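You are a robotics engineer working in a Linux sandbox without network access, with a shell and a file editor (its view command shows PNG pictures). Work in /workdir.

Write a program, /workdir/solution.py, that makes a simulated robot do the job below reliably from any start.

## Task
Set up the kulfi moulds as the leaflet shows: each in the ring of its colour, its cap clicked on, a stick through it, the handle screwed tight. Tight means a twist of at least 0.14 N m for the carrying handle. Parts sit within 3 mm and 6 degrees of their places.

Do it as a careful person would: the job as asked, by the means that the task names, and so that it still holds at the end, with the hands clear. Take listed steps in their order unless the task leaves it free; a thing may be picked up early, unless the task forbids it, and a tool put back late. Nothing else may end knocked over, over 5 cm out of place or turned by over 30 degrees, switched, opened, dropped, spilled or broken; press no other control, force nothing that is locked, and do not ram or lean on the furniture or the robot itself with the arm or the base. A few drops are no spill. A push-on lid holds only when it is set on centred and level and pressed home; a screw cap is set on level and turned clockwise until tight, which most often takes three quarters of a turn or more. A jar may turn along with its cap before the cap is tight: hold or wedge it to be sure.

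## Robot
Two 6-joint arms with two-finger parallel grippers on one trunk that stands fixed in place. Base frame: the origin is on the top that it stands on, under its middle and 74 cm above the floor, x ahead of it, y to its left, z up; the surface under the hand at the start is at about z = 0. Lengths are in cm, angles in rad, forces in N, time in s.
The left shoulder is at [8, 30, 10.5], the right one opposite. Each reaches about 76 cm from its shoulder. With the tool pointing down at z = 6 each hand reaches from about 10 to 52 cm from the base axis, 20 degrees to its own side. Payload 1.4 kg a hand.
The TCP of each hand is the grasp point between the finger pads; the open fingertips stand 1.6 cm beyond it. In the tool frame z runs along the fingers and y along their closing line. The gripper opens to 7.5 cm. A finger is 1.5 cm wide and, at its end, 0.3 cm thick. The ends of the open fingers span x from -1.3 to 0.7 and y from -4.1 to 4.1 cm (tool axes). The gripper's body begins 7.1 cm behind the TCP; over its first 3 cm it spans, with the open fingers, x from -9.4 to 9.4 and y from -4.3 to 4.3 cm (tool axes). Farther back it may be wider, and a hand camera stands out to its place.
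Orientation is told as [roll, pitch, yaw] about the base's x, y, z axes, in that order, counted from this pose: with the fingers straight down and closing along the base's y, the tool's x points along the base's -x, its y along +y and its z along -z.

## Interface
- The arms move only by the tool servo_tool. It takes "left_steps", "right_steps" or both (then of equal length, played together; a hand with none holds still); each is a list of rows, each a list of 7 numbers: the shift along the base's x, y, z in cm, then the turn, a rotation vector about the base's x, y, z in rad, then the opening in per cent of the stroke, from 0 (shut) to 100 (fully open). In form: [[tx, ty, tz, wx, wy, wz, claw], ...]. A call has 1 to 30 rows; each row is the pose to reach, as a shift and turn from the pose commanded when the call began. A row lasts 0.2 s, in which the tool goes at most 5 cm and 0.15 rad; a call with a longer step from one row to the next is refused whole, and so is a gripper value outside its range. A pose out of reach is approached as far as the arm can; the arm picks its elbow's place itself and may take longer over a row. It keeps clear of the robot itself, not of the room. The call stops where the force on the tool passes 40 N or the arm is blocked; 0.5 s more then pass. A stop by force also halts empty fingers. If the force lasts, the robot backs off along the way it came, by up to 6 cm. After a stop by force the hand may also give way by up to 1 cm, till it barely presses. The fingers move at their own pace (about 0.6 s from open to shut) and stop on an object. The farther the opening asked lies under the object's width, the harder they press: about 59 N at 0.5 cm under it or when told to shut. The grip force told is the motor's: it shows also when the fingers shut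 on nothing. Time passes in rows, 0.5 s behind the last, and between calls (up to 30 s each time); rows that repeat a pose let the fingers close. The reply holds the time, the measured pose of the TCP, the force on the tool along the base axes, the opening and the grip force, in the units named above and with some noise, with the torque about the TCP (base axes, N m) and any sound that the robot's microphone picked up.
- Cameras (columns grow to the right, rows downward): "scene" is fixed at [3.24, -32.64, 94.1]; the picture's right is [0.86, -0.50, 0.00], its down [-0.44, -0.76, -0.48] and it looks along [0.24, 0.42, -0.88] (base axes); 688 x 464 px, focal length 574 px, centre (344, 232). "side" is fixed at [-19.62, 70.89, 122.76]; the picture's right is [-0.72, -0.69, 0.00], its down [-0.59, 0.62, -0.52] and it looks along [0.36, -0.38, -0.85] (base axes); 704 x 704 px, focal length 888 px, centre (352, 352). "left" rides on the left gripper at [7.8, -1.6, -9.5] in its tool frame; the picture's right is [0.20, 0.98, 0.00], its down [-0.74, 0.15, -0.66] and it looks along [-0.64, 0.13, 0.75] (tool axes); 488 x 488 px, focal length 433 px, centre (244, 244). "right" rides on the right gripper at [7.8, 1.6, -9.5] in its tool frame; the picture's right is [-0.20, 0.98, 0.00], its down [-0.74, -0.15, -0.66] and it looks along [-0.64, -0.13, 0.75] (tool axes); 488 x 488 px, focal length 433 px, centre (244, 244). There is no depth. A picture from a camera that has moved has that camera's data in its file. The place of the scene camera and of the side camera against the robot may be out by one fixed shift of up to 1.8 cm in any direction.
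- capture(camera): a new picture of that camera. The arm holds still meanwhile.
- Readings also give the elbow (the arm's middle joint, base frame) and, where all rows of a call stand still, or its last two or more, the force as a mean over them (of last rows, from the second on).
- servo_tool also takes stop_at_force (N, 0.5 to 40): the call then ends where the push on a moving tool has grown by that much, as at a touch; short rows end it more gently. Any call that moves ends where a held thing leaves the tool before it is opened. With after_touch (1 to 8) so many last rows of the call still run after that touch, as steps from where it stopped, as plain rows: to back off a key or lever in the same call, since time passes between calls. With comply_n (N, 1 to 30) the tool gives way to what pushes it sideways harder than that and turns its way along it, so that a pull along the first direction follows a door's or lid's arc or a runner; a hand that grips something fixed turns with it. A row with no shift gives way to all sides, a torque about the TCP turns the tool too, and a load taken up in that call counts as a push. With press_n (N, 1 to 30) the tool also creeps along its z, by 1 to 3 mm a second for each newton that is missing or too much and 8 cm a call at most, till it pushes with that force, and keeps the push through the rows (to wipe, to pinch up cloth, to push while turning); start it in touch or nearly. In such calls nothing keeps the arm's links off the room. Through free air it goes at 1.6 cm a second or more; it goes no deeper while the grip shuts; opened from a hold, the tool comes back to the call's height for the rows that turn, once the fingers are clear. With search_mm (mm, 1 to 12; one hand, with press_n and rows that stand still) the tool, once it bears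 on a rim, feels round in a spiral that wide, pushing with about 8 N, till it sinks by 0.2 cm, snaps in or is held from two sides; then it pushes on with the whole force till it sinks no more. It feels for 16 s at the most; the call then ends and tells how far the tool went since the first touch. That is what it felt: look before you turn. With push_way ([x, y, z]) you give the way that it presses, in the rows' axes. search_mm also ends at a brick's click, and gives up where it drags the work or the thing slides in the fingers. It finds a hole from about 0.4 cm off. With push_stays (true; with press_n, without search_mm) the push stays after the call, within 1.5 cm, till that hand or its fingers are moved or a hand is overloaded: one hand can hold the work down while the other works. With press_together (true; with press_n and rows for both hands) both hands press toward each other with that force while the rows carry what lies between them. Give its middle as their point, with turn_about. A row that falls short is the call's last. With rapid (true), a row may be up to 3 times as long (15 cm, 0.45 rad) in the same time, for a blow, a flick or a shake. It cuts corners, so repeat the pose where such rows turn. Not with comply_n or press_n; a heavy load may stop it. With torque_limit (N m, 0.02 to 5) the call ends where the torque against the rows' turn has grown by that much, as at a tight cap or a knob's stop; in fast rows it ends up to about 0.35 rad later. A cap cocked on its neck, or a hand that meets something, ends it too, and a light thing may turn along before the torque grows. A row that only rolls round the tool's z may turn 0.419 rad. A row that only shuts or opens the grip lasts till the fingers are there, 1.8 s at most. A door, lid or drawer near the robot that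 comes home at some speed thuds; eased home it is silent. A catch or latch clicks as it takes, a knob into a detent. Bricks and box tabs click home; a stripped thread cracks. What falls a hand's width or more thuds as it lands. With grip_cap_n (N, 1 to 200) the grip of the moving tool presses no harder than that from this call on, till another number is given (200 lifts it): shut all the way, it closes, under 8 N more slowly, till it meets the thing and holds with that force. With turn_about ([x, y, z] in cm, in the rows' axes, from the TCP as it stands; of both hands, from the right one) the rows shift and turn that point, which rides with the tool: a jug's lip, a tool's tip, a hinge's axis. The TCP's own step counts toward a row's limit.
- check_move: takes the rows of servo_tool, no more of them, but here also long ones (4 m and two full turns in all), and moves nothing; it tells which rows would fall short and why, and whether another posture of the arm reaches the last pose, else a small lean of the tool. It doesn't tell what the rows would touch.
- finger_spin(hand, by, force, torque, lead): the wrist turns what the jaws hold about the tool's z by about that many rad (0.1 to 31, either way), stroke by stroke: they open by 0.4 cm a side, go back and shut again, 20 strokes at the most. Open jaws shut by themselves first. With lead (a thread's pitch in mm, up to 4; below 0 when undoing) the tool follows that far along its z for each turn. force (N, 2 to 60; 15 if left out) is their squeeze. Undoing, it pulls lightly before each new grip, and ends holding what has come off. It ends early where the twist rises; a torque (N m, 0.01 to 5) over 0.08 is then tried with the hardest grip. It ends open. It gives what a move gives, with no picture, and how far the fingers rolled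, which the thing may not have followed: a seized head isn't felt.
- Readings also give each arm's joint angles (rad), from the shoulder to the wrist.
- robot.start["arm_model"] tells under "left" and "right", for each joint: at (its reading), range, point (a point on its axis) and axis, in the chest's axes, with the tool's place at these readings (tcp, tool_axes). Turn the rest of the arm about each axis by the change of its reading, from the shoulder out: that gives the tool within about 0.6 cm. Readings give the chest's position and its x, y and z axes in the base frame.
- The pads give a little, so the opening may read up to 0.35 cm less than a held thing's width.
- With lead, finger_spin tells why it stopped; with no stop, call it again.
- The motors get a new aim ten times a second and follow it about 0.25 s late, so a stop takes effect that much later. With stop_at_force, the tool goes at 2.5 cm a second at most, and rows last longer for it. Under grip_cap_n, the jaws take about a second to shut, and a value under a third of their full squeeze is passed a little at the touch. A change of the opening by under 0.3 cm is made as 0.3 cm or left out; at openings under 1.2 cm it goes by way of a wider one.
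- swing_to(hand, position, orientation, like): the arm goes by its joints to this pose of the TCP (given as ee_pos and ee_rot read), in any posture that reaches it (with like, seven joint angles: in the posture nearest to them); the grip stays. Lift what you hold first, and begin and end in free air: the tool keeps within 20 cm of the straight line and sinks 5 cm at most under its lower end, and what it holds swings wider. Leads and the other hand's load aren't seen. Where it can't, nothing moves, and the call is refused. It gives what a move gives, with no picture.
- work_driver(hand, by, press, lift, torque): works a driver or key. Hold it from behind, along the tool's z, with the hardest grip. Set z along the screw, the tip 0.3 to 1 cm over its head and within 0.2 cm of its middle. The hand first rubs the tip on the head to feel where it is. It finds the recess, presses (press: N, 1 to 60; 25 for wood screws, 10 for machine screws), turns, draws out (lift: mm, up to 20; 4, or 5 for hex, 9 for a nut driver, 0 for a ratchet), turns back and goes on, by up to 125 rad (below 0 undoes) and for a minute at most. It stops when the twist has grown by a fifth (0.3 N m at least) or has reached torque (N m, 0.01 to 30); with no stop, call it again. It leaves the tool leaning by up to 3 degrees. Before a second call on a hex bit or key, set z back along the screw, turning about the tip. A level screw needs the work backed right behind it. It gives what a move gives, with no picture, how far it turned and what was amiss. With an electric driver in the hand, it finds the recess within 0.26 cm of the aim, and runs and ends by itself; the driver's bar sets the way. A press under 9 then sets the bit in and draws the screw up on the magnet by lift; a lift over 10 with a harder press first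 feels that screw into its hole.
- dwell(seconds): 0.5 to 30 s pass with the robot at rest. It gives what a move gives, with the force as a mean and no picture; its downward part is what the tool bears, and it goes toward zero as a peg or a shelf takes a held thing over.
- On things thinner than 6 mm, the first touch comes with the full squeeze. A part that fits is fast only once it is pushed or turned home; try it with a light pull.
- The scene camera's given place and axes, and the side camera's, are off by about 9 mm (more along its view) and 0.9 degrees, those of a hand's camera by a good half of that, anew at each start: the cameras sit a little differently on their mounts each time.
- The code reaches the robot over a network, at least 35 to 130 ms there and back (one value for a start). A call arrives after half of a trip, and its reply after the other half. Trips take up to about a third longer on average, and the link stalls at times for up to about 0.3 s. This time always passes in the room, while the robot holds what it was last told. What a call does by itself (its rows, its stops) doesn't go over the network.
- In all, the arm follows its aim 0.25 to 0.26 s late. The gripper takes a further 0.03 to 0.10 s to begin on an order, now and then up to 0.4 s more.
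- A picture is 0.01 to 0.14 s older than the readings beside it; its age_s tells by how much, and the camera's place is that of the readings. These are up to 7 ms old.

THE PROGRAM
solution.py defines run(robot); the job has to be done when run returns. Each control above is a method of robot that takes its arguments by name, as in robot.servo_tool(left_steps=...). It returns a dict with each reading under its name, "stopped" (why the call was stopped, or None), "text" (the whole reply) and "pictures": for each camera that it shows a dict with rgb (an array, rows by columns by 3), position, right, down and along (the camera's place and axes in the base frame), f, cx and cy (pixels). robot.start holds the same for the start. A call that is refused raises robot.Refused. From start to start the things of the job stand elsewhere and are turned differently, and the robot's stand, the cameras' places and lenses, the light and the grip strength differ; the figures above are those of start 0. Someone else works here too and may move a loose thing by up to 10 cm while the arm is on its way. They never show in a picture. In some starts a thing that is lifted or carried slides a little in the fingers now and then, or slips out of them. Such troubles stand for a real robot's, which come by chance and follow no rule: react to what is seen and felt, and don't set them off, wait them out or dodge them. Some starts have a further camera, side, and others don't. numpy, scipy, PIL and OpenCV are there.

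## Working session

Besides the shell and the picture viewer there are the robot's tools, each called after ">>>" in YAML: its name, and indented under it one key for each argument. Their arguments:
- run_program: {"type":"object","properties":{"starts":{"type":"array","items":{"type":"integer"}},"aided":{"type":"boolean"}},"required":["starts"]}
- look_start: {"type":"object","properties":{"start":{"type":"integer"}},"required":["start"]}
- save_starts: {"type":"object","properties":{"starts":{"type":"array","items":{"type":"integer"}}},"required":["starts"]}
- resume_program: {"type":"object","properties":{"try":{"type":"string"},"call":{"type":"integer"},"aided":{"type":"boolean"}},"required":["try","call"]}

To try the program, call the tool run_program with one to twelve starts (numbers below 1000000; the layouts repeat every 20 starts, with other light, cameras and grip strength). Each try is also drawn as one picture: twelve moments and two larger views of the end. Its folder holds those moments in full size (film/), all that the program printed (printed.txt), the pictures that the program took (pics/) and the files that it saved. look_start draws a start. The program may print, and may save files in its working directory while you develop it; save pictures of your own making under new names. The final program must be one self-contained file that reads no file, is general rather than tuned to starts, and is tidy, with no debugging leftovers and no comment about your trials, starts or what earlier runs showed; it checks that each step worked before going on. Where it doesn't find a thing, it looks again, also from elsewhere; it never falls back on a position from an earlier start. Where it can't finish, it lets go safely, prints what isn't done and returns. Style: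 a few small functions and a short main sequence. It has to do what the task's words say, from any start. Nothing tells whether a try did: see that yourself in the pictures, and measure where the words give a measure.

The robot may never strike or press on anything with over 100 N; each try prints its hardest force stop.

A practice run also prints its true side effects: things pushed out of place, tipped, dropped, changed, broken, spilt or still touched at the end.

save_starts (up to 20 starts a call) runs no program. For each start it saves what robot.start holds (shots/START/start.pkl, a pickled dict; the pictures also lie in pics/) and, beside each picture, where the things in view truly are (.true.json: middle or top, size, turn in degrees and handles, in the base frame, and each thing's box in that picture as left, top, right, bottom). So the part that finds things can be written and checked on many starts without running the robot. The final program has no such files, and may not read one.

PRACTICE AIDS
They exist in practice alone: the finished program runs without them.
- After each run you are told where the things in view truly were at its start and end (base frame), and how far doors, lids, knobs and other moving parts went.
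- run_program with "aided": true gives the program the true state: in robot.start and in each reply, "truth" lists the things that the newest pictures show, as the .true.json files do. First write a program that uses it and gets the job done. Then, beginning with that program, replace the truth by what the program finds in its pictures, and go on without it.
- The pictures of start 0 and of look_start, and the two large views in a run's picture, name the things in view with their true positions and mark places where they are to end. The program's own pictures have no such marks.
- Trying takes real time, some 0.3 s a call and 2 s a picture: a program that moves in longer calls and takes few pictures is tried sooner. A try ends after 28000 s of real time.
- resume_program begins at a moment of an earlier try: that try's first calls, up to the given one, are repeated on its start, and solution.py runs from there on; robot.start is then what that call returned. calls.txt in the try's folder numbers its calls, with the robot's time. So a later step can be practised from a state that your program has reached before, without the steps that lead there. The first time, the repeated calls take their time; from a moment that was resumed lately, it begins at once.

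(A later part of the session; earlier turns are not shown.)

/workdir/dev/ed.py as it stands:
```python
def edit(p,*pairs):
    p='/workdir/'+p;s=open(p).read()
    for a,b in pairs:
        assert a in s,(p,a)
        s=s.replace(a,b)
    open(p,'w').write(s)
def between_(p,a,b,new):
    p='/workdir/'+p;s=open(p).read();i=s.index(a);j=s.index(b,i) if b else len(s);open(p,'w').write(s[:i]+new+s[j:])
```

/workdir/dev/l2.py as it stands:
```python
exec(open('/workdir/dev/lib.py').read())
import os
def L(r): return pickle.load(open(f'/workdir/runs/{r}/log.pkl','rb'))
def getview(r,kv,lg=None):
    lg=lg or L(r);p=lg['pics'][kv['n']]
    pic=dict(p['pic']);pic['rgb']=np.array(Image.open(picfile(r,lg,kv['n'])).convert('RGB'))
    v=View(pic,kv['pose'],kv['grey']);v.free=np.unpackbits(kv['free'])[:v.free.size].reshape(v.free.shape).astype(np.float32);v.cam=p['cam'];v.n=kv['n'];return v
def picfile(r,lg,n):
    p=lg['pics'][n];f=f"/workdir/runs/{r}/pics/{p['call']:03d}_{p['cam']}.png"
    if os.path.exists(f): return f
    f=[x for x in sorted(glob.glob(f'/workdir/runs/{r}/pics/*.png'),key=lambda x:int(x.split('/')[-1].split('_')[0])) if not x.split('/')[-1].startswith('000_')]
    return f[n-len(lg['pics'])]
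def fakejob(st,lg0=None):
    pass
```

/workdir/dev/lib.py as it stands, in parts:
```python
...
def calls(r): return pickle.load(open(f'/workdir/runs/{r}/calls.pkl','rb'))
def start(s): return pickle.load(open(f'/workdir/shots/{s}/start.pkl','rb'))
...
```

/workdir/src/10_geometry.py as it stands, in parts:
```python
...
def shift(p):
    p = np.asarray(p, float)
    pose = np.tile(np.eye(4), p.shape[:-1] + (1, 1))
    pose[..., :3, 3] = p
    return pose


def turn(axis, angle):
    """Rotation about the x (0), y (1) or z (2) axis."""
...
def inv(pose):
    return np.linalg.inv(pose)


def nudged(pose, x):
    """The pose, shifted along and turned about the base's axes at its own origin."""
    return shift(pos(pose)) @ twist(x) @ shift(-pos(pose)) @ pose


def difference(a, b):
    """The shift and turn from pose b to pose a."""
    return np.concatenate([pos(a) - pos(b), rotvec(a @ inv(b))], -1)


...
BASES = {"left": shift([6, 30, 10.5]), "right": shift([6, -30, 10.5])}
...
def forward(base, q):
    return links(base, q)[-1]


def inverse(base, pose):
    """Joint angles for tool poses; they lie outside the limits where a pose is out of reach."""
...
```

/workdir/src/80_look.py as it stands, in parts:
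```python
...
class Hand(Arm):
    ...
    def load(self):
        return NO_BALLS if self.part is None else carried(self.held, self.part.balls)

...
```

View /workdir/v/m.png

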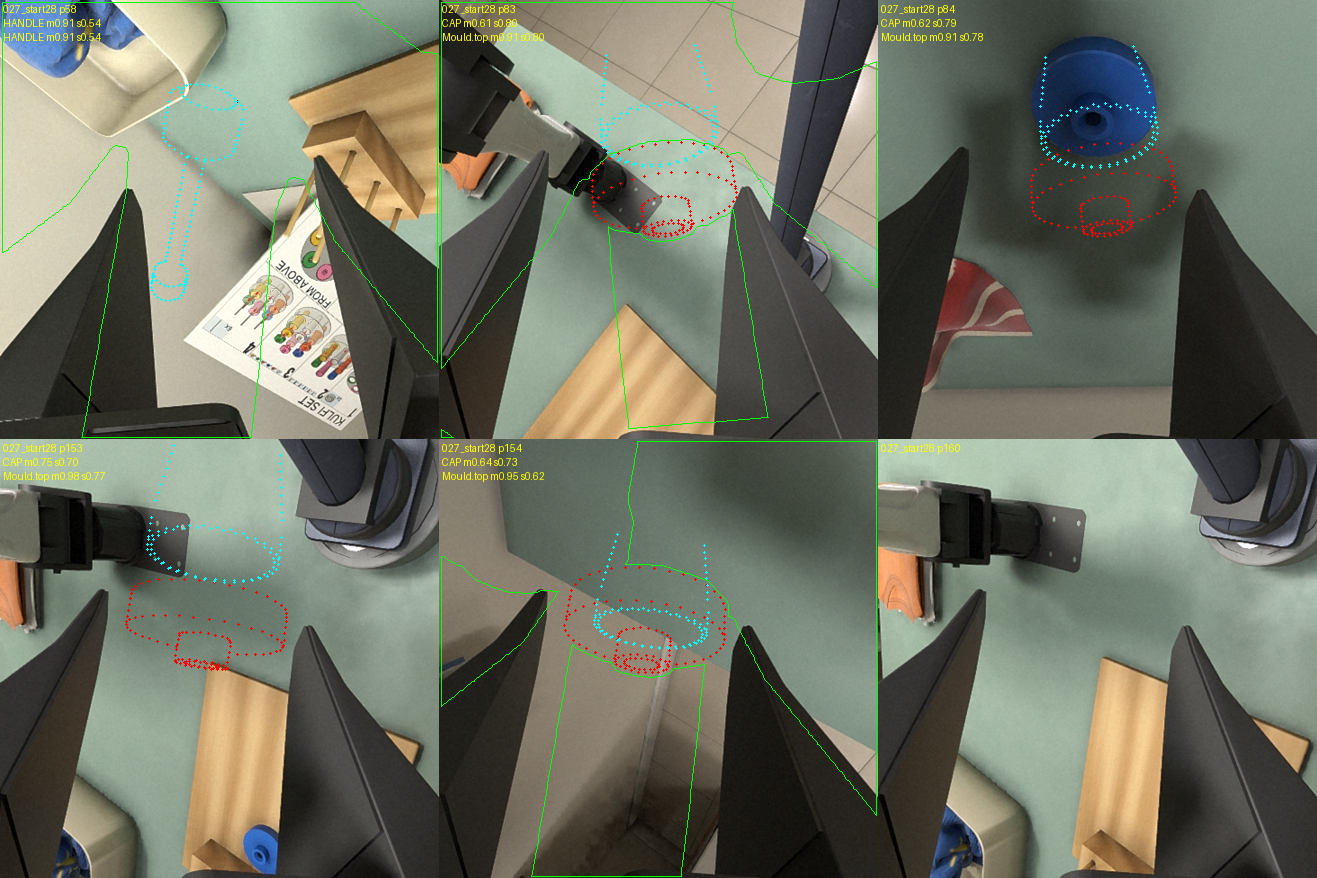

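```bash
cd /workdir && ls runs/027_start28/pics | grep png | sort -n | sed -n '1,12p;60,66p' | tr '\n' ' '; head -12 runs/027_start28/calls.txt; python3 - <<'E'
import pickle
lg=pickle.load(open('runs/027_start28/log.pkl','rb'))
print([(p['call'],p['cam']) for p in lg['pics'][:8]],[(p['call'],p['cam']) for p in lg['pics'][56:60]])
E
```

```text
000_left.png 000_right.png 000_scene.png 000_side.png 006_scene.png 007_side.png 010_left.png 012_left.png 016_left.png 020_left.png 022_left.png 026_left.png 283_right.png 285_right.png 287_right.png 291_left.png 295_left.png 297_left.png 303_left.png 1 2.6 s servo_tool
2 4.5 s servo_tool
3 9.1 s servo_tool
4 13.7 s servo_tool
5 13.8 s capture
6 13.8 s capture
7 19.9 s servo_tool
8 20.0 s capture
9 22.2 s servo_tool
10 22.3 s capture
11 29.0 s servo_tool
12 31.4 s servo_tool
[(5, 'scene'), (6, 'side'), (8, 'left'), (10, 'left'), (13, 'left'), (16, 'left'), (18, 'left'), (21, 'left')] [(249, 'right'), (251, 'right'), (255, 'left'), (258, 'left')]
```

```bash
cd /workdir && python3 - <<'E'
exec(open('dev/ed.py').read())
between_('dev/l2.py','def picfile','def fakejob','''def picfile(r,lg,n):
    f=[x for x in sorted(glob.glob(f'/workdir/runs/{r}/pics/*.png'),key=lambda x:int(x.split('/')[-1].split('_')[0])) if not x.split('/')[-1].startswith('000_')]
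    return f[n if lg['pics'][0]['call']<10 else n-len(lg['pics'])]
''')
E
python3 dev/vm.py 0.9 3 027_start28 58m 83m 84 153 154m 160m
```

```text
(no output)
```

View /workdir/v/m.png

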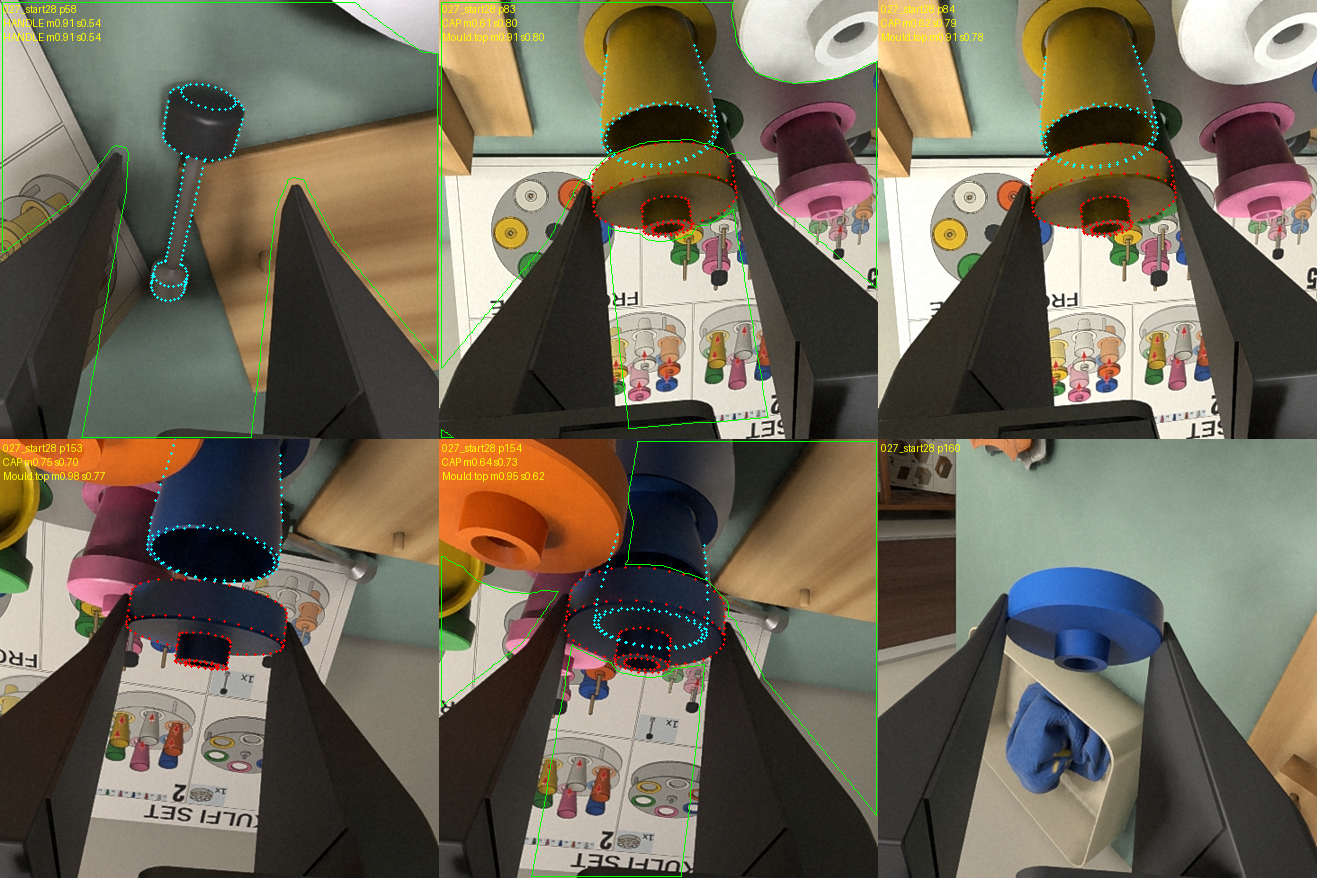

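```bash
cd /workdir && for r in 027_start28 027_start0; do grep -a -E "^c[0-9]+ p[0-9]+ t[0-9]+ (press|.take .* cap|##|FAILED)" runs/$r/events.txt | head -60 | sed 's/\[ */[/g; s/  */ /g' | awk '{ if ($4=="press") printf "%s/%s ", $7, $10; else print "\n" $0 }' | cut -c1-220 | grep -v '^$' | grep -v snap | head -24; done
```

```text
c255 p58 t457 FAILED the handle isn't where it was
c264 p60 t473 .take orange cap left cost 2.8 tilt 10 w 4.93 held [-0.4 0. 1.64]
8.85]/5.4] 8.83]/8.7] 8.78]/15.7] 
8.67]/19.2] 
c297 p65 t513 .take white cap left cost 3.1 tilt 10 w 5.02 held [-0.31 0. 1.56]
8.83]/7.2] 8.79]/12.5] 8.75]/16.4] 
8.6/0.4 
c330 p69 t555 .take pink cap left cost 3.5 tilt 10 w 4.91 held [-0.45 0. 1.73]
8.91]/7.8] 8.86]/12. 8.81]/16.9] 
8.68]/21.3] 
c372 p75 t606 .take green cap left cost 3.9 tilt 21 w 5.04 held [-0.5 0. 1.62]
8.79]/10.4] 8.71]/15.1] 
8.58]/18.2] 
c405 p80 t656 .take yellow cap right cost 4.3 tilt 29 w 5.04 held [-0.73 0. 1.58]
c505 p94 t747 FAILED the yellow cap doesn't go in
c563 p102 t803 FAILED the yellow cap doesn't go in
c623 p111 t858 FAILED the yellow cap doesn't go in
c624 p111 t859 FAILED the yellow cap can't be put there as it is held
c734 p151 t1127 .take blue cap left cost 4.3 tilt 40 w 4.95 held [-0.71 0. 1.6 ]
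8.74]/8.9] 8.42]/11.6] 8.25]/18. 
c751 p153 t1147 ## None ["left hand out of reach, approached as far as the arm can: row 3 (row 3: the arm would meet the robot's body; short by 0.6 cm and 0.017 rad)"]
c751 p153 t1147 FAILED the left arm was stopped: out of reach
c812 p182 t1279 FAILED the place for the blue cap can't be made out
c863 p207 t1386 FAILED the place for the blue cap can't be made out
c330 p81 t617 .take pink cap left cost 2.5 tilt 9 w 5.02 held [-0.35 0. 1.74]
9./0.5 8.92]/9.2] 8.87]/11.5] 8.77]/17.3] 
8.54]/19.6] 
c370 p86 t665 .take orange cap left cost 2.6 tilt 26 w 4.96 held [-0.4 0. 1.75]
8.82]/6.5] 8.78]/11.8] 8.74]/16.6] 
8.59]/18.2] 
c404 p90 t710 .take yellow cap left cost 3.2 tilt 29 w 4.99 held [-0.91 0. 1.67]
8.96]/8.9] 8.9/0. 8.72]/17.7] 8.19]/19.2] 7.84]/22.4] 7.78]/27.1] 7.71]/30.4] 7.65]/35.7] 8.69]/6.6] 8.62]/12.4] 8.5/0.3 8.07]/19.4] 
7.83]/23.2] 
c463 p96 t779 .take blue cap left cost 4.4 tilt 40 w 4.99 held [-0.73 0. 1.67]
8.73]/6.1] 8.44]/9.2] 
c487 p99 t806 ## None ["left hand out of reach, approached as far as the arm can: row 4 (row 4: the arm would meet the robot's body; short by 0.5 cm and 0.017 rad)"]
c487 p99 t806 FAILED the left arm was stopped: out of reach
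c543 p125 t928 FAILED the stand is nowhere to be seen
c579 p141 t1013 FAILED the stand is nowhere to be seen
c602 p144 t1055 .take blue cap left cost 4.1 tilt 41 w 4.99 held [-0.74 0. 1.67]
c632 p158 t1117 FAILED the stand is nowhere to be seen
c669 p173 t1204 FAILED the stand is nowhere to be seen
c703 p188 t1280 FAILED the stand is nowhere to be seen
c726 p191 t1322 .take blue cap left cost 4.1 tilt 40 w 4.99 held [-0.86 0. 1.71]
c756 p205 t1384 FAILED the stand is nowhere to be seen
c786 p218 t1450 FAILED the stand is nowhere to be seen
c822 p233 t1533 FAILED the stand is nowhere to be seen
c845 p236 t1575 .take blue cap left cost 4.2 tilt 40 w 4.99 held [-0.83 0. 1.66]
```

```bash
cd /workdir && cat > dev/calls.py <<'E'
# calls.py run first last : commanded and reached joints
exec(open('/workdir/dev/l2.py').read())
r,a,b=sys.argv[1],int(sys.argv[2]),int(sys.argv[3]);lg=L(r);c0=lg['states'][0]['call'] if lg['pics'][0]['call']>10 else 0
def Q(o,s):
    P=shift(o[s+'_ee_pos']);P[:3,:3]=Rotation.from_euler('xyz',o[s+'_ee_rot']).as_matrix();return inverse(BASES[s],P@turn(1,np.pi))
prev={}
for i,(n,k,o) in enumerate(lg['calls']):
    for s in('left','right'):
        if s+'_steps' in k:
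            q=Q(o,s)
            if a<=i+1+c0<=b: print(i+1+c0,s,len(k[s+'_steps']),'cmd',np.round(k[s+'_steps'][-1][:3],2),np.round(np.array(k[s+'_steps'][-1][3:6])*57,1),'pos',o[s+'_ee_pos'],'dq',np.round((q-prev[s])*1000).astype(int),'F',o[s+'_force'],'T',o[s+'_wrist_torque'])
            prev[s]=q
E
python3 dev/calls.py 027_start28 406 445 | sed 's/\[ */[/g; s/  */ /g'
```

```text
406 right 27 cmd [27.49 24.26 5.95] [-1.7 -4.3 -110.4] pos [32.56, 12.66, 13.98] dq [-331 1352 -1806 395 -725 1449] F [-2.3, -4.4, -2.3] T [0.01, 0.0, 0.0]
408 right 2 cmd [0.35 -0.14 -0.29] [-0.9 0.1 0.5] pos [32.91, 12.56, 13.8] dq [-7 10 -12 4 0 -3] F [-2.9, -4.6, -1.9] T [0.03, -0.01, -0.03]
409 right 2 cmd [-0.15 0.63 -0.34] [2.5 0.2 0.5] pos [33.03, 12.81, 12.26] dq [0 -10 81 -67 3 -5] F [2.1, 4.5, 1.8] T [-0.06, 0.05, -0.02]
410 right 1 cmd [-0.19 -0.25 0.79] [0.3 0.1 -0.7] pos [32.99, 12.86, 12.34] dq [-1 6 -15 11 5 3] F [-1.5, -1.7, -2.8] T [-0.01, -0.07, 0.03]
411 right 1 cmd [-0.05 -0.69 -0.23] [-1.5 -0.2 -0.5] pos [32.86, 12.63, 12.36] dq [1 -7 10 4 -4 3] F [2.3, 4.0, 0.3] T [0.03, -0.02, -0.01]
412 right 1 cmd [0.14 0.22 0.68] [0.9 -0.6 -0. ] pos [32.85, 12.55, 12.85] dq [-1 5 -30 24 1 4] F [-1.2, -1.5, -1.6] T [0.02, 0.0, 0.04]
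413 right 2 cmd [0.31 0.39 -0.36] [0.1 -0.5 0.9] pos [33.01, 12.87, 13.03] dq [0 0 -3 -13 0 -2] F [0.7, 4.3, 1.5] T [-0.02, 0.05, -0.02]
415 right 2 cmd [-0.27 -0.59 -0.14] [-1.4 0.6 -0.1] pos [33.0, 12.67, 12.99] dq [-1 -3 5 3 -2 -3] F [1.9, 3.2, 1.1] T [0.05, -0.01, -0.02]
416 right 2 cmd [-0.44 0.18 -0.1 ] [0.8 1.4 -0.4] pos [32.65, 12.35, 12.88] dq [2 4 -8 26 3 6] F [0.4, -1.1, -0.1] T [0.01, -0.03, 0.03]
417 right 2 cmd [0.66 0.31 0.15] [0.3 -1.9 0.3] pos [32.89, 12.5, 12.96] dq [-1 -2 3 -14 -5 -3] F [-0.5, 0.0, -1.3] T [-0.01, 0.07, -0.01]
418 right 2 cmd [-0.25 0.25 -0.04] [0.7 0.9 0.4] pos [32.94, 12.55, 12.98] dq [0 4 -7 2 -1 -2] F [-1.4, -1.2, -1.8] T [-0.06, -0.01, -0.04]
420 right 3 cmd [0.08 0.24 -1.49] [0.9 -0.1 -0.7] pos [33.1, 13.01, 11.29] dq [0 -29 124 -109 6 -1] F [2.9, 5.2, 3.3] T [-0.07, 0.03, 0.01]
421 right 2 cmd [-0.19 -0.93 -0.6 ] [-2.8 0.5 -0.5] pos [33.09, 12.87, 11.25] dq [0 -5 10 -2 -3 2] F [2.6, 4.4, 3.4] T [0.02, -0.01, 0.03]
422 right 1 cmd [0.12 0.15 1.08] [1. -0.7 -0. ] pos [32.92, 12.51, 11.34] dq [0 2 -10 25 -1 3] F [1.1, 0.4, 0.7] T [0.06, 0.03, 0.01]
423 right 2 cmd [0.17 0.9 0.09] [1.9 -0.2 1.4] pos [33.07, 13.01, 11.44] dq [0 1 -1 -21 8 -7] F [0.8, 2.7, 0.7] T [0.01, -0.01, -0.02]
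424 right 2 cmd [-0.05 -0.61 -0.13] [-1.3 0. -1.2] pos [33.1, 12.97, 11.46] dq [0 -6 10 -7 -3 1] F [2.0, 4.0, 1.6] T [0.02, 0.01, -0.01]
425 right 5 cmd [0.17 0.23 -1.4 ] [0.3 -0.3 -0.1] pos [33.24, 13.06, 11.22] dq [0 -22 53 -48 -4 4] F [2.1, 4.1, 4.1] T [-0.07, 0.08, 0.0]
426 right 3 cmd [-0.52 -0.13 1.32] [-2. 1.1 0.4] pos [33.0, 12.88, 13.27] dq [3 53 -182 147 -1 0] F [-1.2, -2.7, -0.4] T [0.07, -0.01, 0.01]
427 right 1 cmd [0.44 0.16 0.44] [1.5 -0.8 -0.3] pos [33.1, 12.83, 12.97] dq [-3 -4 19 -13 1 1] F [1.8, 2.5, 0.9] T [-0.02, 0.0, 0.0]
428 right 2 cmd [-0.59 -0.39 -0.2 ] [-0.8 1.7 0.4] pos [32.9, 12.58, 12.88] dq [0 1 -1 14 3 -1] F [-1.3, -3.3, -1.1] T [0.01, -0.07, 0.0]
429 right 2 cmd [0.53 0.31 0.17] [0.7 -1.5 -0.4] pos [33.0, 12.67, 12.9] dq [-1 3 -5 -2 0 0] F [-1.3, -0.7, 0.9] T [-0.06, 0.0, 0.01]
430 right 2 cmd [-0.32 -0.57 -0.14] [-1.4 0.8 -0. ] pos [32.94, 12.56, 12.87] dq [0 0 0 6 -2 1] F [-0.3, -0.7, -0.5] T [0.03, -0.01, 0.03]
432 right 3 cmd [0.11 0.79 -1.26] [1.6 -1.7 0.3] pos [33.0, 12.89, 10.91] dq [5 -32 141 -117 -9 2] F [3.1, 5.6, 3.1] T [-0.03, 0.02, 0.03]
433 right 2 cmd [-0.02 -0.22 1.38] [0.2 -0.6 0.7] pos [33.07, 12.92, 11.52] dq [-1 2 -27 18 0 -3] F [-0.6, -0.3, -2.2] T [0.07, 0.02, 0.04]
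434 right 2 cmd [-0.19 -0.27 -0.74] [-1.1 0.9 -0.9] pos [32.93, 12.75, 11.46] dq [1 -3 5 5 -1 0] F [1.9, 1.9, -0.3] T [0.04, 0.0, 0.03]
435 right 2 cmd [0.01 -0.06 -0. ] [-0.1 -0.1 -0.2] pos [32.94, 12.74, 11.46] dq [0 0 1 0 0 0] F [0.3, 2.0, 0.6] T [0.03, 0.01, 0.05]
436 right 2 cmd [0.01 -0.06 -0. ] [-0.1 -0. -0.2] pos [32.98, 12.71, 11.47] dq [0 3 -6 6 -6 9] F [0.3, 1.1, 0.5] T [0.02, 0.03, 0.05]
437 right 5 cmd [-0.02 0.8 -0.79] [2.3 0.2 0.5] pos [33.3, 13.06, 10.98] dq [-1 -26 72 -76 -3 -1] F [2.3, 4.2, 3.5] T [-0.11, 0.0, 0.03]
438 right 4 cmd [-0.19 -0.19 1.05] [-1.9 1.3 -0.1] pos [32.91, 12.76, 13.01] dq [2 34 -147 131 6 4] F [-2.2, -5.3, -1.5] T [0.02, -0.07, 0.02]
439 right 2 cmd [0.33 -0.35 0.06] [-1.2 -1.2 0.4] pos [33.02, 12.71, 13.01] dq [-2 4 -7 3 -1 -7] F [-0.1, -1.2, 0.5] T [0.05, 0.03, -0.02]
440 right 2 cmd [-0.39 0.18 -0.09] [0.8 1.3 -0.4] pos [32.97, 12.73, 13.0] dq [1 3 -6 5 1 2] F [-1.0, -2.6, -1.2] T [0.0, -0.01, 0.0]
441 right 2 cmd [0.24 -0.24 0.04] [-0.6 -0.8 -0.5] pos [32.98, 12.73, 13.0] dq [0 1 -2 2 -1 2] F [-0.2, -1.1, -0.5] T [0.01, 0.01, 0.01]
442 right 2 cmd [-0.04 -0.07 -0.02] [-0.1 0.1 -0.1] pos [32.8, 12.51, 12.95] dq [1 2 -4 16 -1 4] F [-3.4, -3.6, -1.7] T [0.03, 0.05, 0.04]
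444 right 4 cmd [0.24 0.88 0.44] [5.8 -13. 0.9] pos [32.84, 13.2, 11.61] dq [54 -198 455 -412 -146 -22] F [1.4, 4.7, 0.0] T [0.03, 0.06, -0.04]
445 right 2 cmd [-0.35 -0.52 1.11] [0. 0.3 -0.8] pos [32.75, 12.84, 12.07] dq [3 -11 1 14 -14 2] F [0.2, 0.2, -0.8] T [0.08, 0.0, 0.03]
```

```bash
cd /workdir && cat > dev/slack.py <<'E'
exec(open('/workdir/dev/l2.py').read())
def Q(o,s):
    P=shift(o[s+'_ee_pos']);P[:3,:3]=Rotation.from_euler('xyz',o[s+'_ee_rot']).as_matrix();return inverse(BASES[s],P@turn(1,np.pi))
def series(r,s):
    lg=L(r);st=pickle.load(open(f'/workdir/shots/{r.split("start")[1]}/start.pkl','rb'))
    q=Q(st,s);A=forward(BASES[s],q);out=[]
    for i,(n,k,o) in enumerate(lg['calls']):
        if s+'_steps' in k:
            rows=np.array(k[s+'_steps']);aims=inverse(BASES[s],np.array([A]+[nudged(A,x[:6]) for x in rows]));A=nudged(A,rows[-1][:6]);q2=Q(o,s)
            out.append((i+1,q,q2,aims,o));q=q2
    return out
if __name__=='__main__':
    S=series(sys.argv[1],sys.argv[2])
    for c,q,q2,aims,o in S:
        if int(sys.argv[3])<=c<=int(sys.argv[4]): print(c,len(aims)-1,'dcmd',' '.join('%5d'%x for x in 1000*(aims[-1]-aims[0])),'| dq',' '.join('%5d'%x for x in 1000*(q2-q)),'| slack',' '.join('%4d'%x for x in 1000*(aims[-1]-q2)))
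E
ls shots | tr '\n' ' '; python3 dev/slack.py 027_start28 right 396 442;  python3 dev/slack.py 027_start28 left 255 300
```

```text
0 1 11 12 13 14 15 16 17 18 19 2 3 4 5 6 7 8 9 Traceback (most recent call last):
  File "/workdir/dev/slack.py", line 13, in <module>
    S=series(sys.argv[1],sys.argv[2])
  File "/workdir/dev/slack.py", line 5, in series
    lg=L(r);st=pickle.load(open(f'/workdir/shots/{r.split("start")[1]}/start.pkl','rb'))
                           ~~~~^^^^^^^^^^^^^^^^^^^^^^^^^^^^^^^^^^^^^^^^^^^^^^^^^^^^^^^^
FileNotFoundError: [Errno 2] No such file or directory: '/workdir/shots/28/start.pkl'
Traceback (most recent call last):
  File "/workdir/dev/slack.py", line 13, in <module>
    S=series(sys.argv[1],sys.argv[2])
  File "/workdir/dev/slack.py", line 5, in series
    lg=L(r);st=pickle.load(open(f'/workdir/shots/{r.split("start")[1]}/start.pkl','rb'))
                           ~~~~^^^^^^^^^^^^^^^^^^^^^^^^^^^^^^^^^^^^^^^^^^^^^^^^^^^^^^^^
FileNotFoundError: [Errno 2] No such file or directory: '/workdir/shots/28/start.pkl'
```

```bash
cd /workdir && sed -i "s#shots/{r.split(\"start\")\[1\]}/start.pkl#shots/0/start.pkl#" dev/slack.py && python3 dev/slack.py 027_start28 right 396 442;  python3 dev/slack.py 027_start28 left 255 290
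```

```text
398 30 dcmd  2260   -89   945  -175   335  -616 | dq  2243   -93   918  -172   325  -613 | slack   12   -5   16  -21    9  -18
399 14 dcmd   552   -21   226   -38    70  -138 | dq   560   -29   228   -46    69  -136 | slack    4    2   14  -13   10  -19
401 4 dcmd     2   -11   103   -90   -20     0 | dq     5    -5   103   -89    -5    -1 | slack    0   -2   13  -13   -4  -18
403 6 dcmd   -10    71    88  -135    -1     9 | dq    -1    52    84  -124    -6     2 | slack   -8   16   18  -25    0  -11
404 1 dcmd     0     0     0     0     0     0 | dq     0     3     0    -7     1     2 | slack   -7   13   17  -17   -1  -13
405 7 dcmd    -3   -83  -223   289    18   -15 | dq    -4   -64  -193   267     4   -11 | slack   -6   -5  -12    5   12  -17
406 27 dcmd  -331  1377 -1804   389  -748  1459 | dq  -331  1352 -1806   395  -725  1448 | slack   -5   19  -10    0  -11   -6
408 2 dcmd    -6    24   -33    18     0   -17 | dq    -6    10   -11     4     0    -3 | slack   -4   32  -32   14  -10  -21
409 2 dcmd     0   -50   110   -96    26     0 | dq     0   -10    81   -66     2    -5 | slack   -4   -7   -2  -15   13  -15
410 1 dcmd     0    -5   -22    29     0    14 | dq     0     6   -15    10     4     2 | slack   -4  -19  -10    3    8   -3
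411 1 dcmd     0    -9    23     8   -18     2 | dq     1    -6     9     4    -3     3 | slack   -5  -22    3    8   -6   -4
412 1 dcmd     0     0   -23     3    -1     0 | dq    -1     5   -29    24     0     4 | slack   -4  -28   10  -11   -7   -8
413 2 dcmd     0    10     0   -21    -1   -18 | dq     0     0    -3   -13     0    -2 | slack   -4  -17   12  -19   -9  -24
415 2 dcmd     0     0     0    27    -3     0 | dq     0    -2     5     3    -2    -3 | slack   -3  -14    7    4  -10  -21
416 2 dcmd     0     0     0     5    24    17 | dq     1     4    -7    25     3     6 | slack   -5  -18   15  -15   11  -10
417 2 dcmd     0     1     0   -28   -22   -15 | dq     0    -1     3   -13    -4    -2 | slack   -4  -15   12  -29   -6  -22
418 2 dcmd     0     0     0    -3    20     0 | dq     0     3    -6     1    -1    -2 | slack   -4  -19   18  -34   15  -20
420 3 dcmd     0   -35   127  -101     0    14 | dq     0   -28   123  -109     5    -1 | slack   -4  -26   22  -26    9   -4
421 2 dcmd     0     9     0    39   -18     3 | dq     0    -4     9    -1    -3     1 | slack   -4  -12   12   14   -4   -2
422 1 dcmd     0    -5   -30    14    -1     0 | dq     0     1    -9    24    -1     3 | slack   -3  -18   -8    4   -5   -5
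423 2 dcmd     0     1     0   -38    21   -19 | dq     0     0    -1   -21     7    -6 | slack   -4  -17   -7  -13    8  -17
424 2 dcmd     0     0     0    25   -18    15 | dq     0    -5    10    -7    -3     1 | slack   -4  -11  -17   19   -6   -2
425 5 dcmd     0   -14    83   -76    -2     0 | dq     0   -22    53   -47    -4     3 | slack   -3   -3   13   -9   -5   -6
426 3 dcmd     7    69  -185   156     0     0 | dq     2    52  -181   146    -1     0 | slack    1   13    9    0   -3   -6
427 1 dcmd    -5   -20    24   -34     0     0 | dq    -2    -3    19   -13     1     0 | slack   -2   -3   15  -20   -4   -7
428 2 dcmd     0     0     0    27    19     0 | dq     0     0    -1    14     2     0 | slack   -2   -4   16   -7   11   -6
429 2 dcmd     0     0     0   -23   -18     0 | dq     0     2    -4    -1     0     0 | slack   -1   -6   21  -28   -6   -6
430 2 dcmd     0     0     0    27     0     0 | dq     0     0     0     5    -1     1 | slack   -2   -7   21   -6   -4   -7
432 3 dcmd     9   -43   137  -134   -12     0 | dq     5   -32   140  -116    -9     2 | slack    2  -17   18  -24   -8   -9
433 2 dcmd     0   -10   -33    31    -2   -15 | dq     0     2   -27    17     0    -3 | slack    3  -30   11  -10  -10  -21
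434 2 dcmd     0    13     0    17    -1    17 | dq     1    -2     5     5    -1     0 | slack    2  -14    5    1  -10   -4
435 2 dcmd     0     0     0     2    -3     2 | dq     0     0     0     0     0     0 | slack    2  -14    4    4  -13   -1
436 2 dcmd     0     0     0     2    -2     3 | dq     0     2    -5     5    -6     9 | slack    2  -17   10    1  -10   -7
437 5 dcmd     0   -21    74   -86    24     0 | dq    -1   -25    71   -76    -3     0 | slack    3  -12   12   -8   17   -6
438 4 dcmd     0    71  -178   147     3     2 | dq     1    33  -146   131     6     3 | slack    1   25  -18    7   14   -7
439 2 dcmd     0     0     0     2   -24   -17 | dq    -1     3    -6     3     0    -7 | slack    3   21  -12    7   -8  -17
440 2 dcmd     0     0     0     4    22    15 | dq     0     2    -5     4     0     2 | slack    2   18   -6    7   13   -4
441 2 dcmd     0     0     0     3   -20     3 | dq     0     1    -2     1     0     1 | slack    2   16   -4    8   -6   -2
442 2 dcmd     0     0     0     3     0     1 | dq     1     2    -4    15     0     3 | slack    1   14    0   -3   -5   -5
256 30 dcmd -1140  -564   714  -353    32   909 | dq -1138  -527   687  -350    19   888 | slack   -7  -17   15    3   15   13
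257 1 dcmd     0     0     0     0    -2    -3 | dq    -5     1     0     1     5     0 | slack   -1  -18   15    1    7   10
259 3 dcmd     7    24    77  -110    13     0 | dq     0     0    84   -98    10    -2 | slack    5    5    9   -9   10   12
261 6 dcmd     0    34    82  -117     4     1 | dq     2    28    75  -110     0     5 | slack    2   12   16  -16   14    8
262 2 dcmd     0     0     0    -6   -22   -18 | dq     0     0     0    -7    -1    -2 | slack    3   12   15  -15   -6   -7
263 1 dcmd     0     0     0     0     0     0 | dq     0     3     0     0    -2     0 | slack    4    8   16  -16   -4   -6
264 7 dcmd     2   -83  -183   245     0    17 | dq     3   -53  -159   227     0     6 | slack    3  -21   -6    1   -4    4
265 16 dcmd   716  -255    42   281  -104   692 | dq   706  -261    15   284  -114   702 | slack   13  -14   19   -1    6   -5
267 2 dcmd    17    -4     6   -24     0    30 | dq    19   -10    14   -10    -1     8 | slack   11   -8   11  -15    8   16
268 2 dcmd   -19    23    33   -38    14   -30 | dq    -5     6    26   -33     9    -7 | slack   -3    8   18  -21   12   -6
269 2 dcmd     1     0     0    -1   -27    22 | dq     0     0     4    -6    -7     4 | slack   -1    8   14  -16   -8   10
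271 2 dcmd     0     0     0     0   -13   -16 | dq     0     1     0     1   -11    -1 | slack   -1    6   15  -17   -9   -4
273 3 dcmd   -16     0    55   -53    43   -14 | dq   -14     0    51   -48    20   -11 | slack   -4    5   19  -22   12   -7
274 2 dcmd     2     0     0    -2   -22     0 | dq    -1     0     6   -11    -2    -7 | slack    0    6   12  -13   -7    0
275 2 dcmd     0     0     0    23    20    19 | dq     0     0     0     4     4     6 | slack    1    6   12    5    8   12
276 2 dcmd     0     0     0   -24   -16   -16 | dq     1     1    -1    -3    -4    -1 | slack    0    4   13  -15   -4   -3
277 2 dcmd     0     0     0    25    16     0 | dq    -1     0     0     5     4    -2 | slack    1    4   13    4    8   -1
278 4 dcmd     8   -23    35   -53   -16     0 | dq     5    -7    32   -34    -3     0 | slack    4  -11   16  -14   -4   -1
279 4 dcmd     0    12    15     1    -3     0 | dq     0    -7     7    -5     0     0 | slack    3    7   24   -6   -7   -1
280 4 dcmd     0    12    15     2    -3     0 | dq     0     1     0     1     0     0 | slack    3   18   40   -5  -10   -1
281 4 dcmd     0    12    15     2    -3     0 | dq    -1    -1     3    -2     1    -1 | slack    5   32   53    0  -15    0
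282 4 dcmd     0    12    15     2    -3     0 | dq     1     0     4    -4     0     1 | slack    3   44   65    5  -19   -2
283 1 dcmd     1   -46   -51    -5    16     3 | dq    -1    -4     0    -1     1    -3 | slack    6    2   12    2   -3    4
284 1 dcmd     0     0     0     0     0     0 | dq     0     0     0     0    -1     2 | slack    6    2   12    1   -2    2
285 7 dcmd    -5     9  -222   202     0    -7 | dq    -1     6  -199   199    -1    -1 | slack    2    4  -10    4   -1   -3
286 11 dcmd  -531   547  -274  -321   109  -690 | dq  -524   534  -270  -305    99  -686 | slack   -4   17  -14  -11    8   -8
288 4 dcmd     0    11   111   -90     6    18 | dq     0    11    86   -88     3     2 | slack   -3   17   10  -12   11    8
290 6 dcmd     0    29    75  -102     4   -20 | dq    -1    29    68   -96     5    -4 | slack   -2   17   17  -19   10   -7
```

```bash
cd /workdir && grep -a -E "^c[0-9]+ p(9[7-9]|1[01][0-9]|12[0-5]|39[89]|40[0-9]|41[0-5]) " runs/027_start0/events.txt | cut -d' ' -f2,4- | sed 's/\[ */[/g; s/  */ /g' | cut -c1-110 | grep -v settle | head -70; python3 - <<'E'
import json,glob
for n in range(20):
    try: T=json.load(open(glob.glob(f'/workdir/shots/{n}/**/*scene.true.json',recursive=True)[0]))
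    except Exception as e: continue
    T=T if isinstance(T,list) else T.get('things',T)
    print(n,[t['centre'][:2] for t in T if 'stand' in t['name']],end='; ')
E
```

```text
p97 fit CAP blue f0.81 s0.72 n97 [-0.16 -0.06 0.12] [-0.1 -0.6 0.1]
p97 fit Mould.top blue f0.99 s0.65 n85 [-0.06 0.27 -0.01] [2.4 -0.8 0.1]
p97 .find_seat [-0.07 -0.5 2.24 0.71 0.01 -0.11] tilt 41
p98 fit CAP blue f0.76 s0.71 n98 [0.03 0.02 0.02] [-0.1 0.8 0.1]
p98 fit Mould.top blue f0.99 s0.82 n87 [0.08 0.32 -0.02] [1.7 -0.8 0.1]
p98 miss [0.05 0.07 11.37] [0.94 1.55]
p98 enter [0.43 -0.01 9.44] [0.8 -0.1 2.1]
p99 fit CAP blue f0.83 s0.68 n97 [-0.01 -0.04 0.01] [-0.1 1.9 0.1]
p99 fit Mould.top blue f0.99 s0.75 n83 [-0.01 -0.12 -0.03] [-0.1 0.1 -0. ]
p99 miss [-0.05 0.02 11.1 ] [2.47 0.08]
p99 enter [-0. -0.01 8.87] [0.2 0.3 1.5]
p99 press [-0.04 0.07 8.73] [0. -0.1 6.1]
p99 press [-0.13 0.18 8.44] [0.5 0.3 9.2]
p99 ## None ["left hand out of reach, approached as far as the arm can: row 4 (row 4: the arm would meet the r
p99 FAILED the left arm was stopped: out of reach
p100 fit CAP blue f0.93 s0.43 n104 [-1. -0.1 0.29] [0.6 2.6 -0.6]
p100 fit Mould.top blue f0.89 s0.23 n36 [0.21 -0.01 0.84] [-0.2 0.2 -0. ]
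p102 fit ? stand f0.00 s0.40 n969 [-0.33 0.38 -0.5 ] [-0.3 1.9 0.5]
p102 fit ? stand f0.00 s0.70 n369 [0.21 0.42 0.05] [0.9 -1.4 -1.5]
p103 fit CAP blue f0.98 s0.38 n94 [-0.14 0.07 -0.59] [0.2 2.1 -0.2]
p103 fit Mould.top blue f0.65 s0.27 n86 [-0.06 -0.43 0.3 ] [0.2 0.1 0. ]
p105 fit ? stand f0.00 s0.41 n976 [-0.36 -0.38 -0.25] [-3.6 1.4 0.6]
p107 fit ? stand f0.00 s0.30 n646 [1.14 0.19 -0.54] [0.1 -5.3 0.4]
p110 fit ? stand f0.00 s0.75 n372 [-0.23 -0.41 -0.06] [-0.3 -0.8 1.1]
p111 fit CAP blue f0.98 s0.38 n93 [-0.04 0.05 -0.69] [0.6 2.1 -0.6]
p111 fit Mould.top blue f0.99 s0.38 n84 [-0.39 0.16 0.09] [-0.5 0.8 -0.1]
p113 fit ? stand f0.00 s0.41 n979 [-0.51 -0.23 -0.28] [-2.8 2.4 0.7]
p116 fit ? stand f0.00 s0.50 n713 [0.6 -0.1 -0.08] [-0.2 0.1 0.7]
p118 fit ? stand f0.00 s0.38 n212 [0.42 -0.45 -0.35] [-1.6 -1.5 1.4]
p119 fit ? stand f0.00 s0.44 n972 [-0.08 0.08 0.68] [-1.3 0.8 -0.2]
p120 fit ? stand f0.00 s0.61 n833 [0.56 0.95 -0.36] [-0. 0.4 -5.5]
p122 fit ? stand f0.00 s0.28 n909 [0.11 0.11 -1.13] [-0.8 0.7 -0.4]
p125 fit ? stand f0.00 s0.47 n400 [1.27 0.54 0.16] [0.2 -4.7 -1.7]
p125 FAILED the stand is nowhere to be seen
p398 fit CAP blue f0.79 s0.71 n98 [0.02 0.07 -0.07] [0.1 0.6 -0.1]
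p398 .let_go
p398 MOVE 17 call 1253 blue cap left 4.8 False 0.1
p399 fit CAP blue f0.99 s0.29 n122 [0.51 0.09 0.14] [-0.2 -0.8 -0.1]
p399 search blue cap 1 0.24 
p399 FAILED the blue cap isn't where it was
p409 search blue cap 10 0.4 
p411 search blue cap 12 0.43 
p413 search blue cap 14 0.38 
p415 MOVE 18 call 1255 white cap right 5.7 False 0.1
0 [[33.0, 21.0]]; 1 [[33.0, -18.9]]; 2 [[33.0, 11.0]]; 3 [[28.0, 16.0]]; 4 [[38.5, 20.0]]; 5 [[33.0, 11.0]]; 6 [[33.0, 11.0]]; 7 [[30.3, 15.7]]; 8 [[33.0, 21.0]]; 9 [[28.0, 21.0]]; 11 [[28.0, 21.0]]; 12 [[31.3, 15.3]]; 13 [[28.0, 21.0]]; 14 [[33.0, 11.0]]; 15 [[28.0, 16.0]]; 16 [[31.7, 11.4]]; 17 [[34.9, 15.3]]; 18 [[27.5, 26.2]]; 19 [[28.2, 15.9]]; 
```

```bash
cd /workdir && python3 dev/vm.py 0.8 4 027_start0 99 100m 103m 105m 116m 119m 120m 399m
```

```text
(no output)
```

View /workdir/v/m.png

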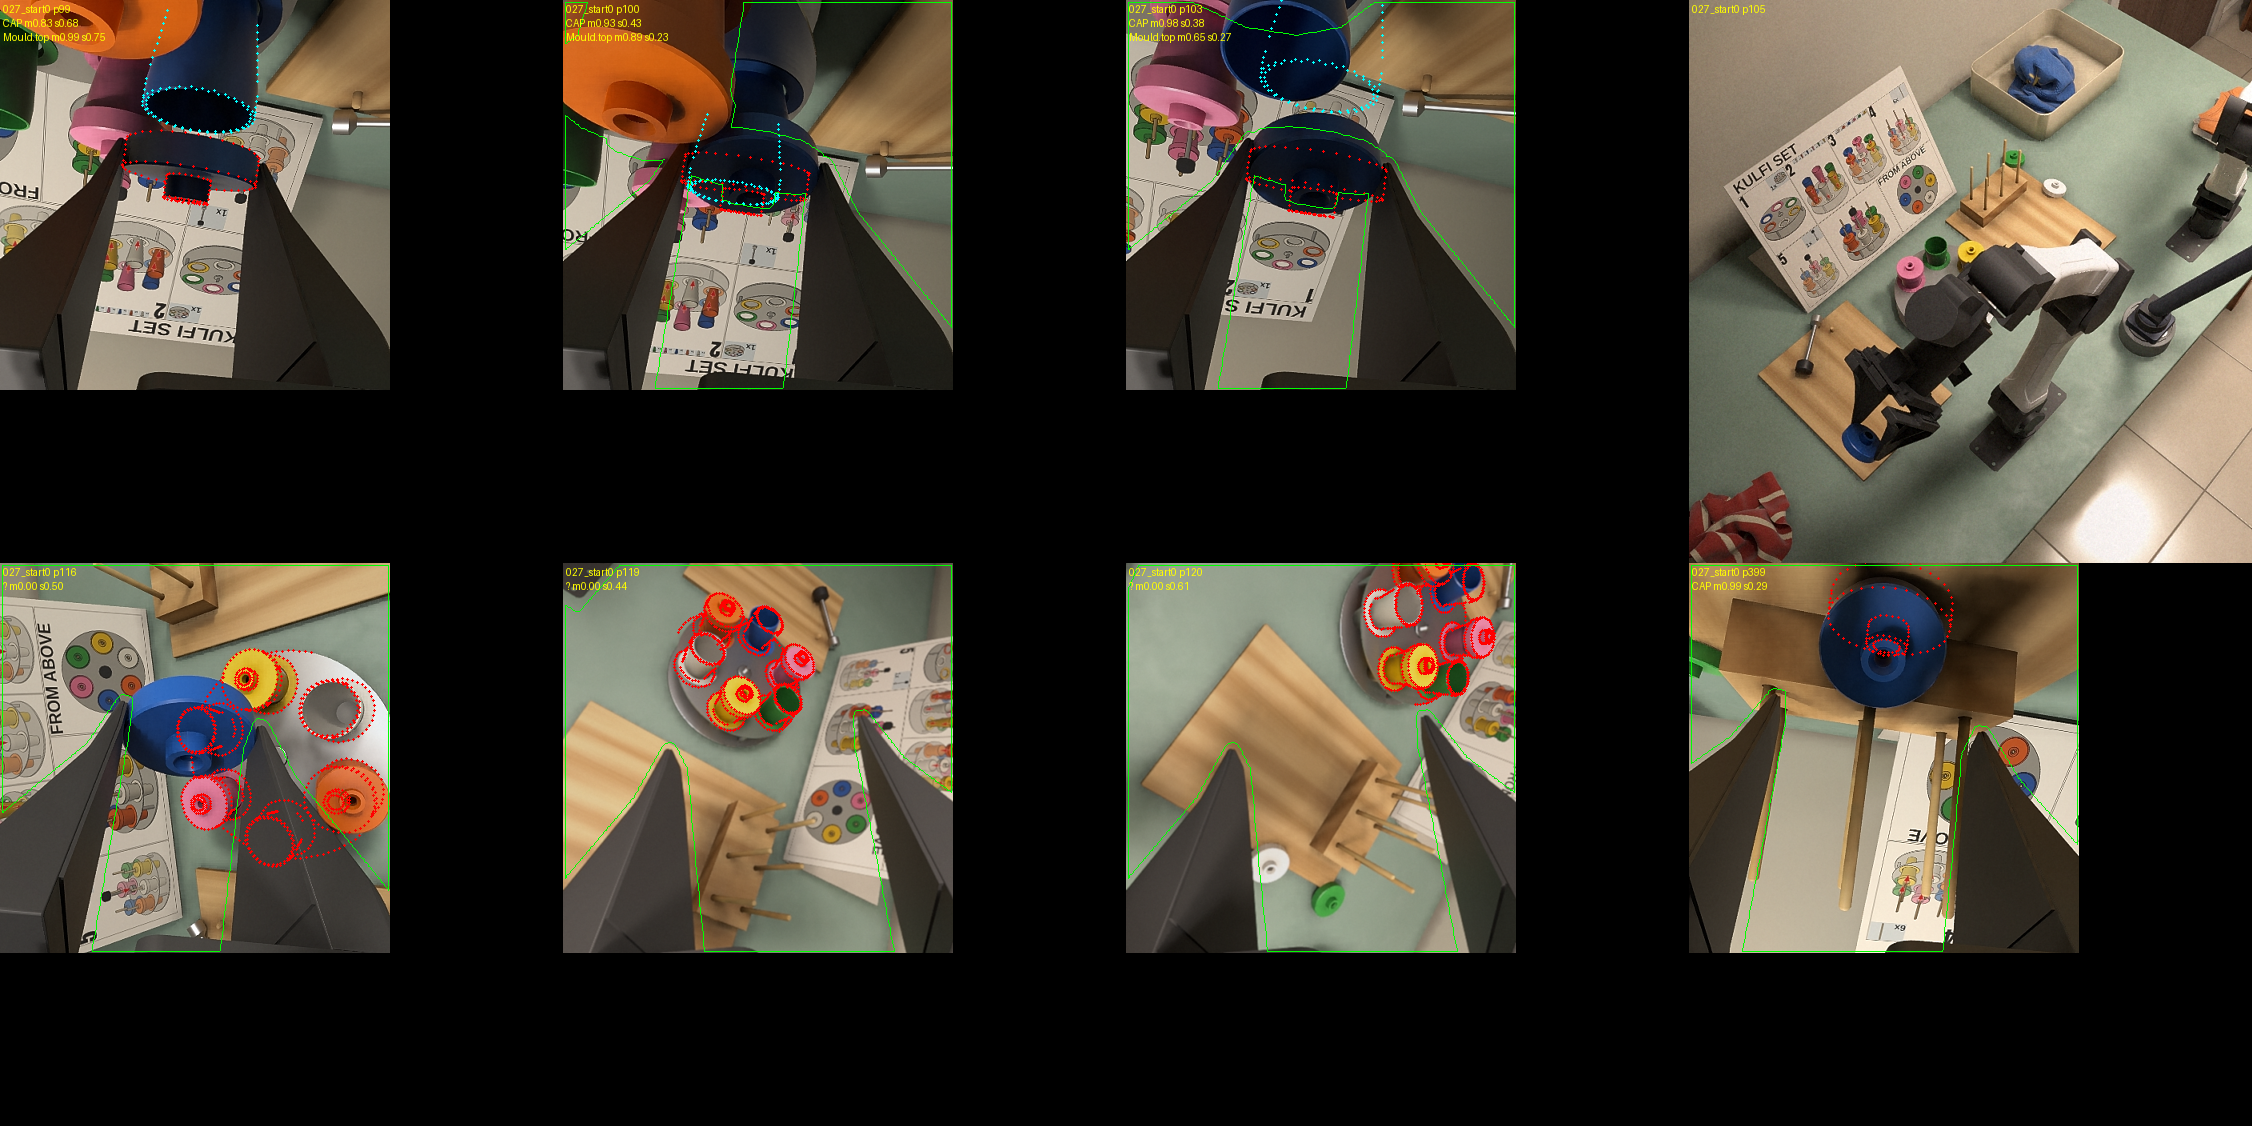

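```bash
cd /workdir && cat > dev/slack2.py <<'E'
exec(open('/workdir/dev/slack.py').read().split("if __name__")[0])
def data(r,s):
    S=series(r,s);D=[]
    for (c,q,q2,aims,o),nx in zip(S,S[1:]):
        if o['stopped'] or 'reach' in o['text']: break
        D.append((c,q,q2,aims[-1],len(aims)-1,aims[-1]-aims[0]))
    return D
for s in('left','right'):
    D=data('027_start0',s);print(s,len(D),D[-1][0])
    q=np.array([d[2] for d in D]);dq=q-np.array([d[1] for d in D]);sl=np.array([d[3] for d in D])-q;n=np.array([d[4] for d in D])
    P=forward(BASES[s],q);Jm=np.array([inv(difference(forward(BASES[s],x+1e-5*np.eye(6)),forward(BASES[s],x)).T/1e-5) for x in q])
    ok=(abs(dq)>.008)&(n[:,None]<9)&(abs(sl)<.05)
    A=np.concatenate([Jm,np.sign(dq)[:,:,None]*np.eye(6)],2)
    w=np.ones(ok.sum())
    for it in range(8):
        x=np.linalg.lstsq(A[ok]*w[:,None],sl[ok]*w,rcond=None)[0];res=sl-A@x;w=1/np.hypot(1,res[ok]/.004)
    print('bias',x[:3].round(2),(x[3:6]*1000).round(1),'F',(x[6:]*1000).round(1))
    print(' resid',[round(1000*np.std(res[ok[:,j],j]),1) for j in range(6)],ok.sum(0))
    for j in range(6):
        print('  j',j,*[f"{sg:+d}: {np.round(1000*np.percentile(sl[ok[:,j]&(np.sign(dq[:,j])==sg),j],[10,50,90]))}" for sg in(1,-1) if (ok[:,j]&(np.sign(dq[:,j])==sg)).sum()>2])
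st=pickle.load(open('/workdir/shots/0/start.pkl','rb'));print(st['left_ee_pos'],st['left_ee_rot'],st['right_ee_pos'],st['right_ee_rot'],st['arm_model']['left']['tcp'],st['arm_model']['right']['tcp'])
E
python3 dev/slack2.py
```

```text
left 343 486
bias [-0.06 -0.06  0.03] [-1.9 -2.6  0.1] F [ 5.7 12.4 12.3 13.5 10.9  7.3]
 resid [np.float64(3.9), np.float64(9.3), np.float64(6.0), np.float64(6.1), np.float64(5.1), np.float64(3.7)] [ 30  69 116 153  56  55]
  j 0 +1: [ 0.  5. 10.] -1: [-11.  -7.  -1.]
  j 1 +1: [-1.  8. 18.] -1: [-29. -18.  -4.]
  j 2 +1: [ 8. 14. 22.] -1: [-17. -11.  -5.]
  j 3 +1: [ 4. 11. 16.] -1: [-22. -15.  -9.]
  j 4 +1: [ 8. 10. 16.] -1: [-15. -10.  -5.]
  j 5 +1: [ 2.  5. 12.] -1: [-16. -10.  -3.]
right 558 2130
bias [-0.04  0.1   0.11] [ 1.5 -1.2  1.5] F [ 4.5 14.4 12.  10.5 15.4  6.9]
 resid [np.float64(4.0), np.float64(10.5), np.float64(9.6), np.float64(9.3), np.float64(7.6), np.float64(5.7)] [110 122 141 143 108 120]
  j 0 +1: [ 3.  7. 12.] -1: [-8. -2.  2.]
  j 1 +1: [ 8. 18. 25.] -1: [-30. -12.  -2.]
  j 2 +1: [-3.  9. 20.] -1: [-30. -19.  -6.]
  j 3 +1: [ 3. 11. 20.] -1: [-20. -10.   2.]
  j 4 +1: [ 9. 16. 19.] -1: [-20. -14.  -5.]
  j 5 +1: [ 3. 10. 15.] -1: [-11.  -6.   4.]
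[39.78, 29.44, 11.47] [-0.011, 0.01, 0.003] [39.83, -29.52, 12.24] [0.012, 0.019, 0.007] [39.78, 29.46, 0.98] [39.83, -29.52, 1.72]
```

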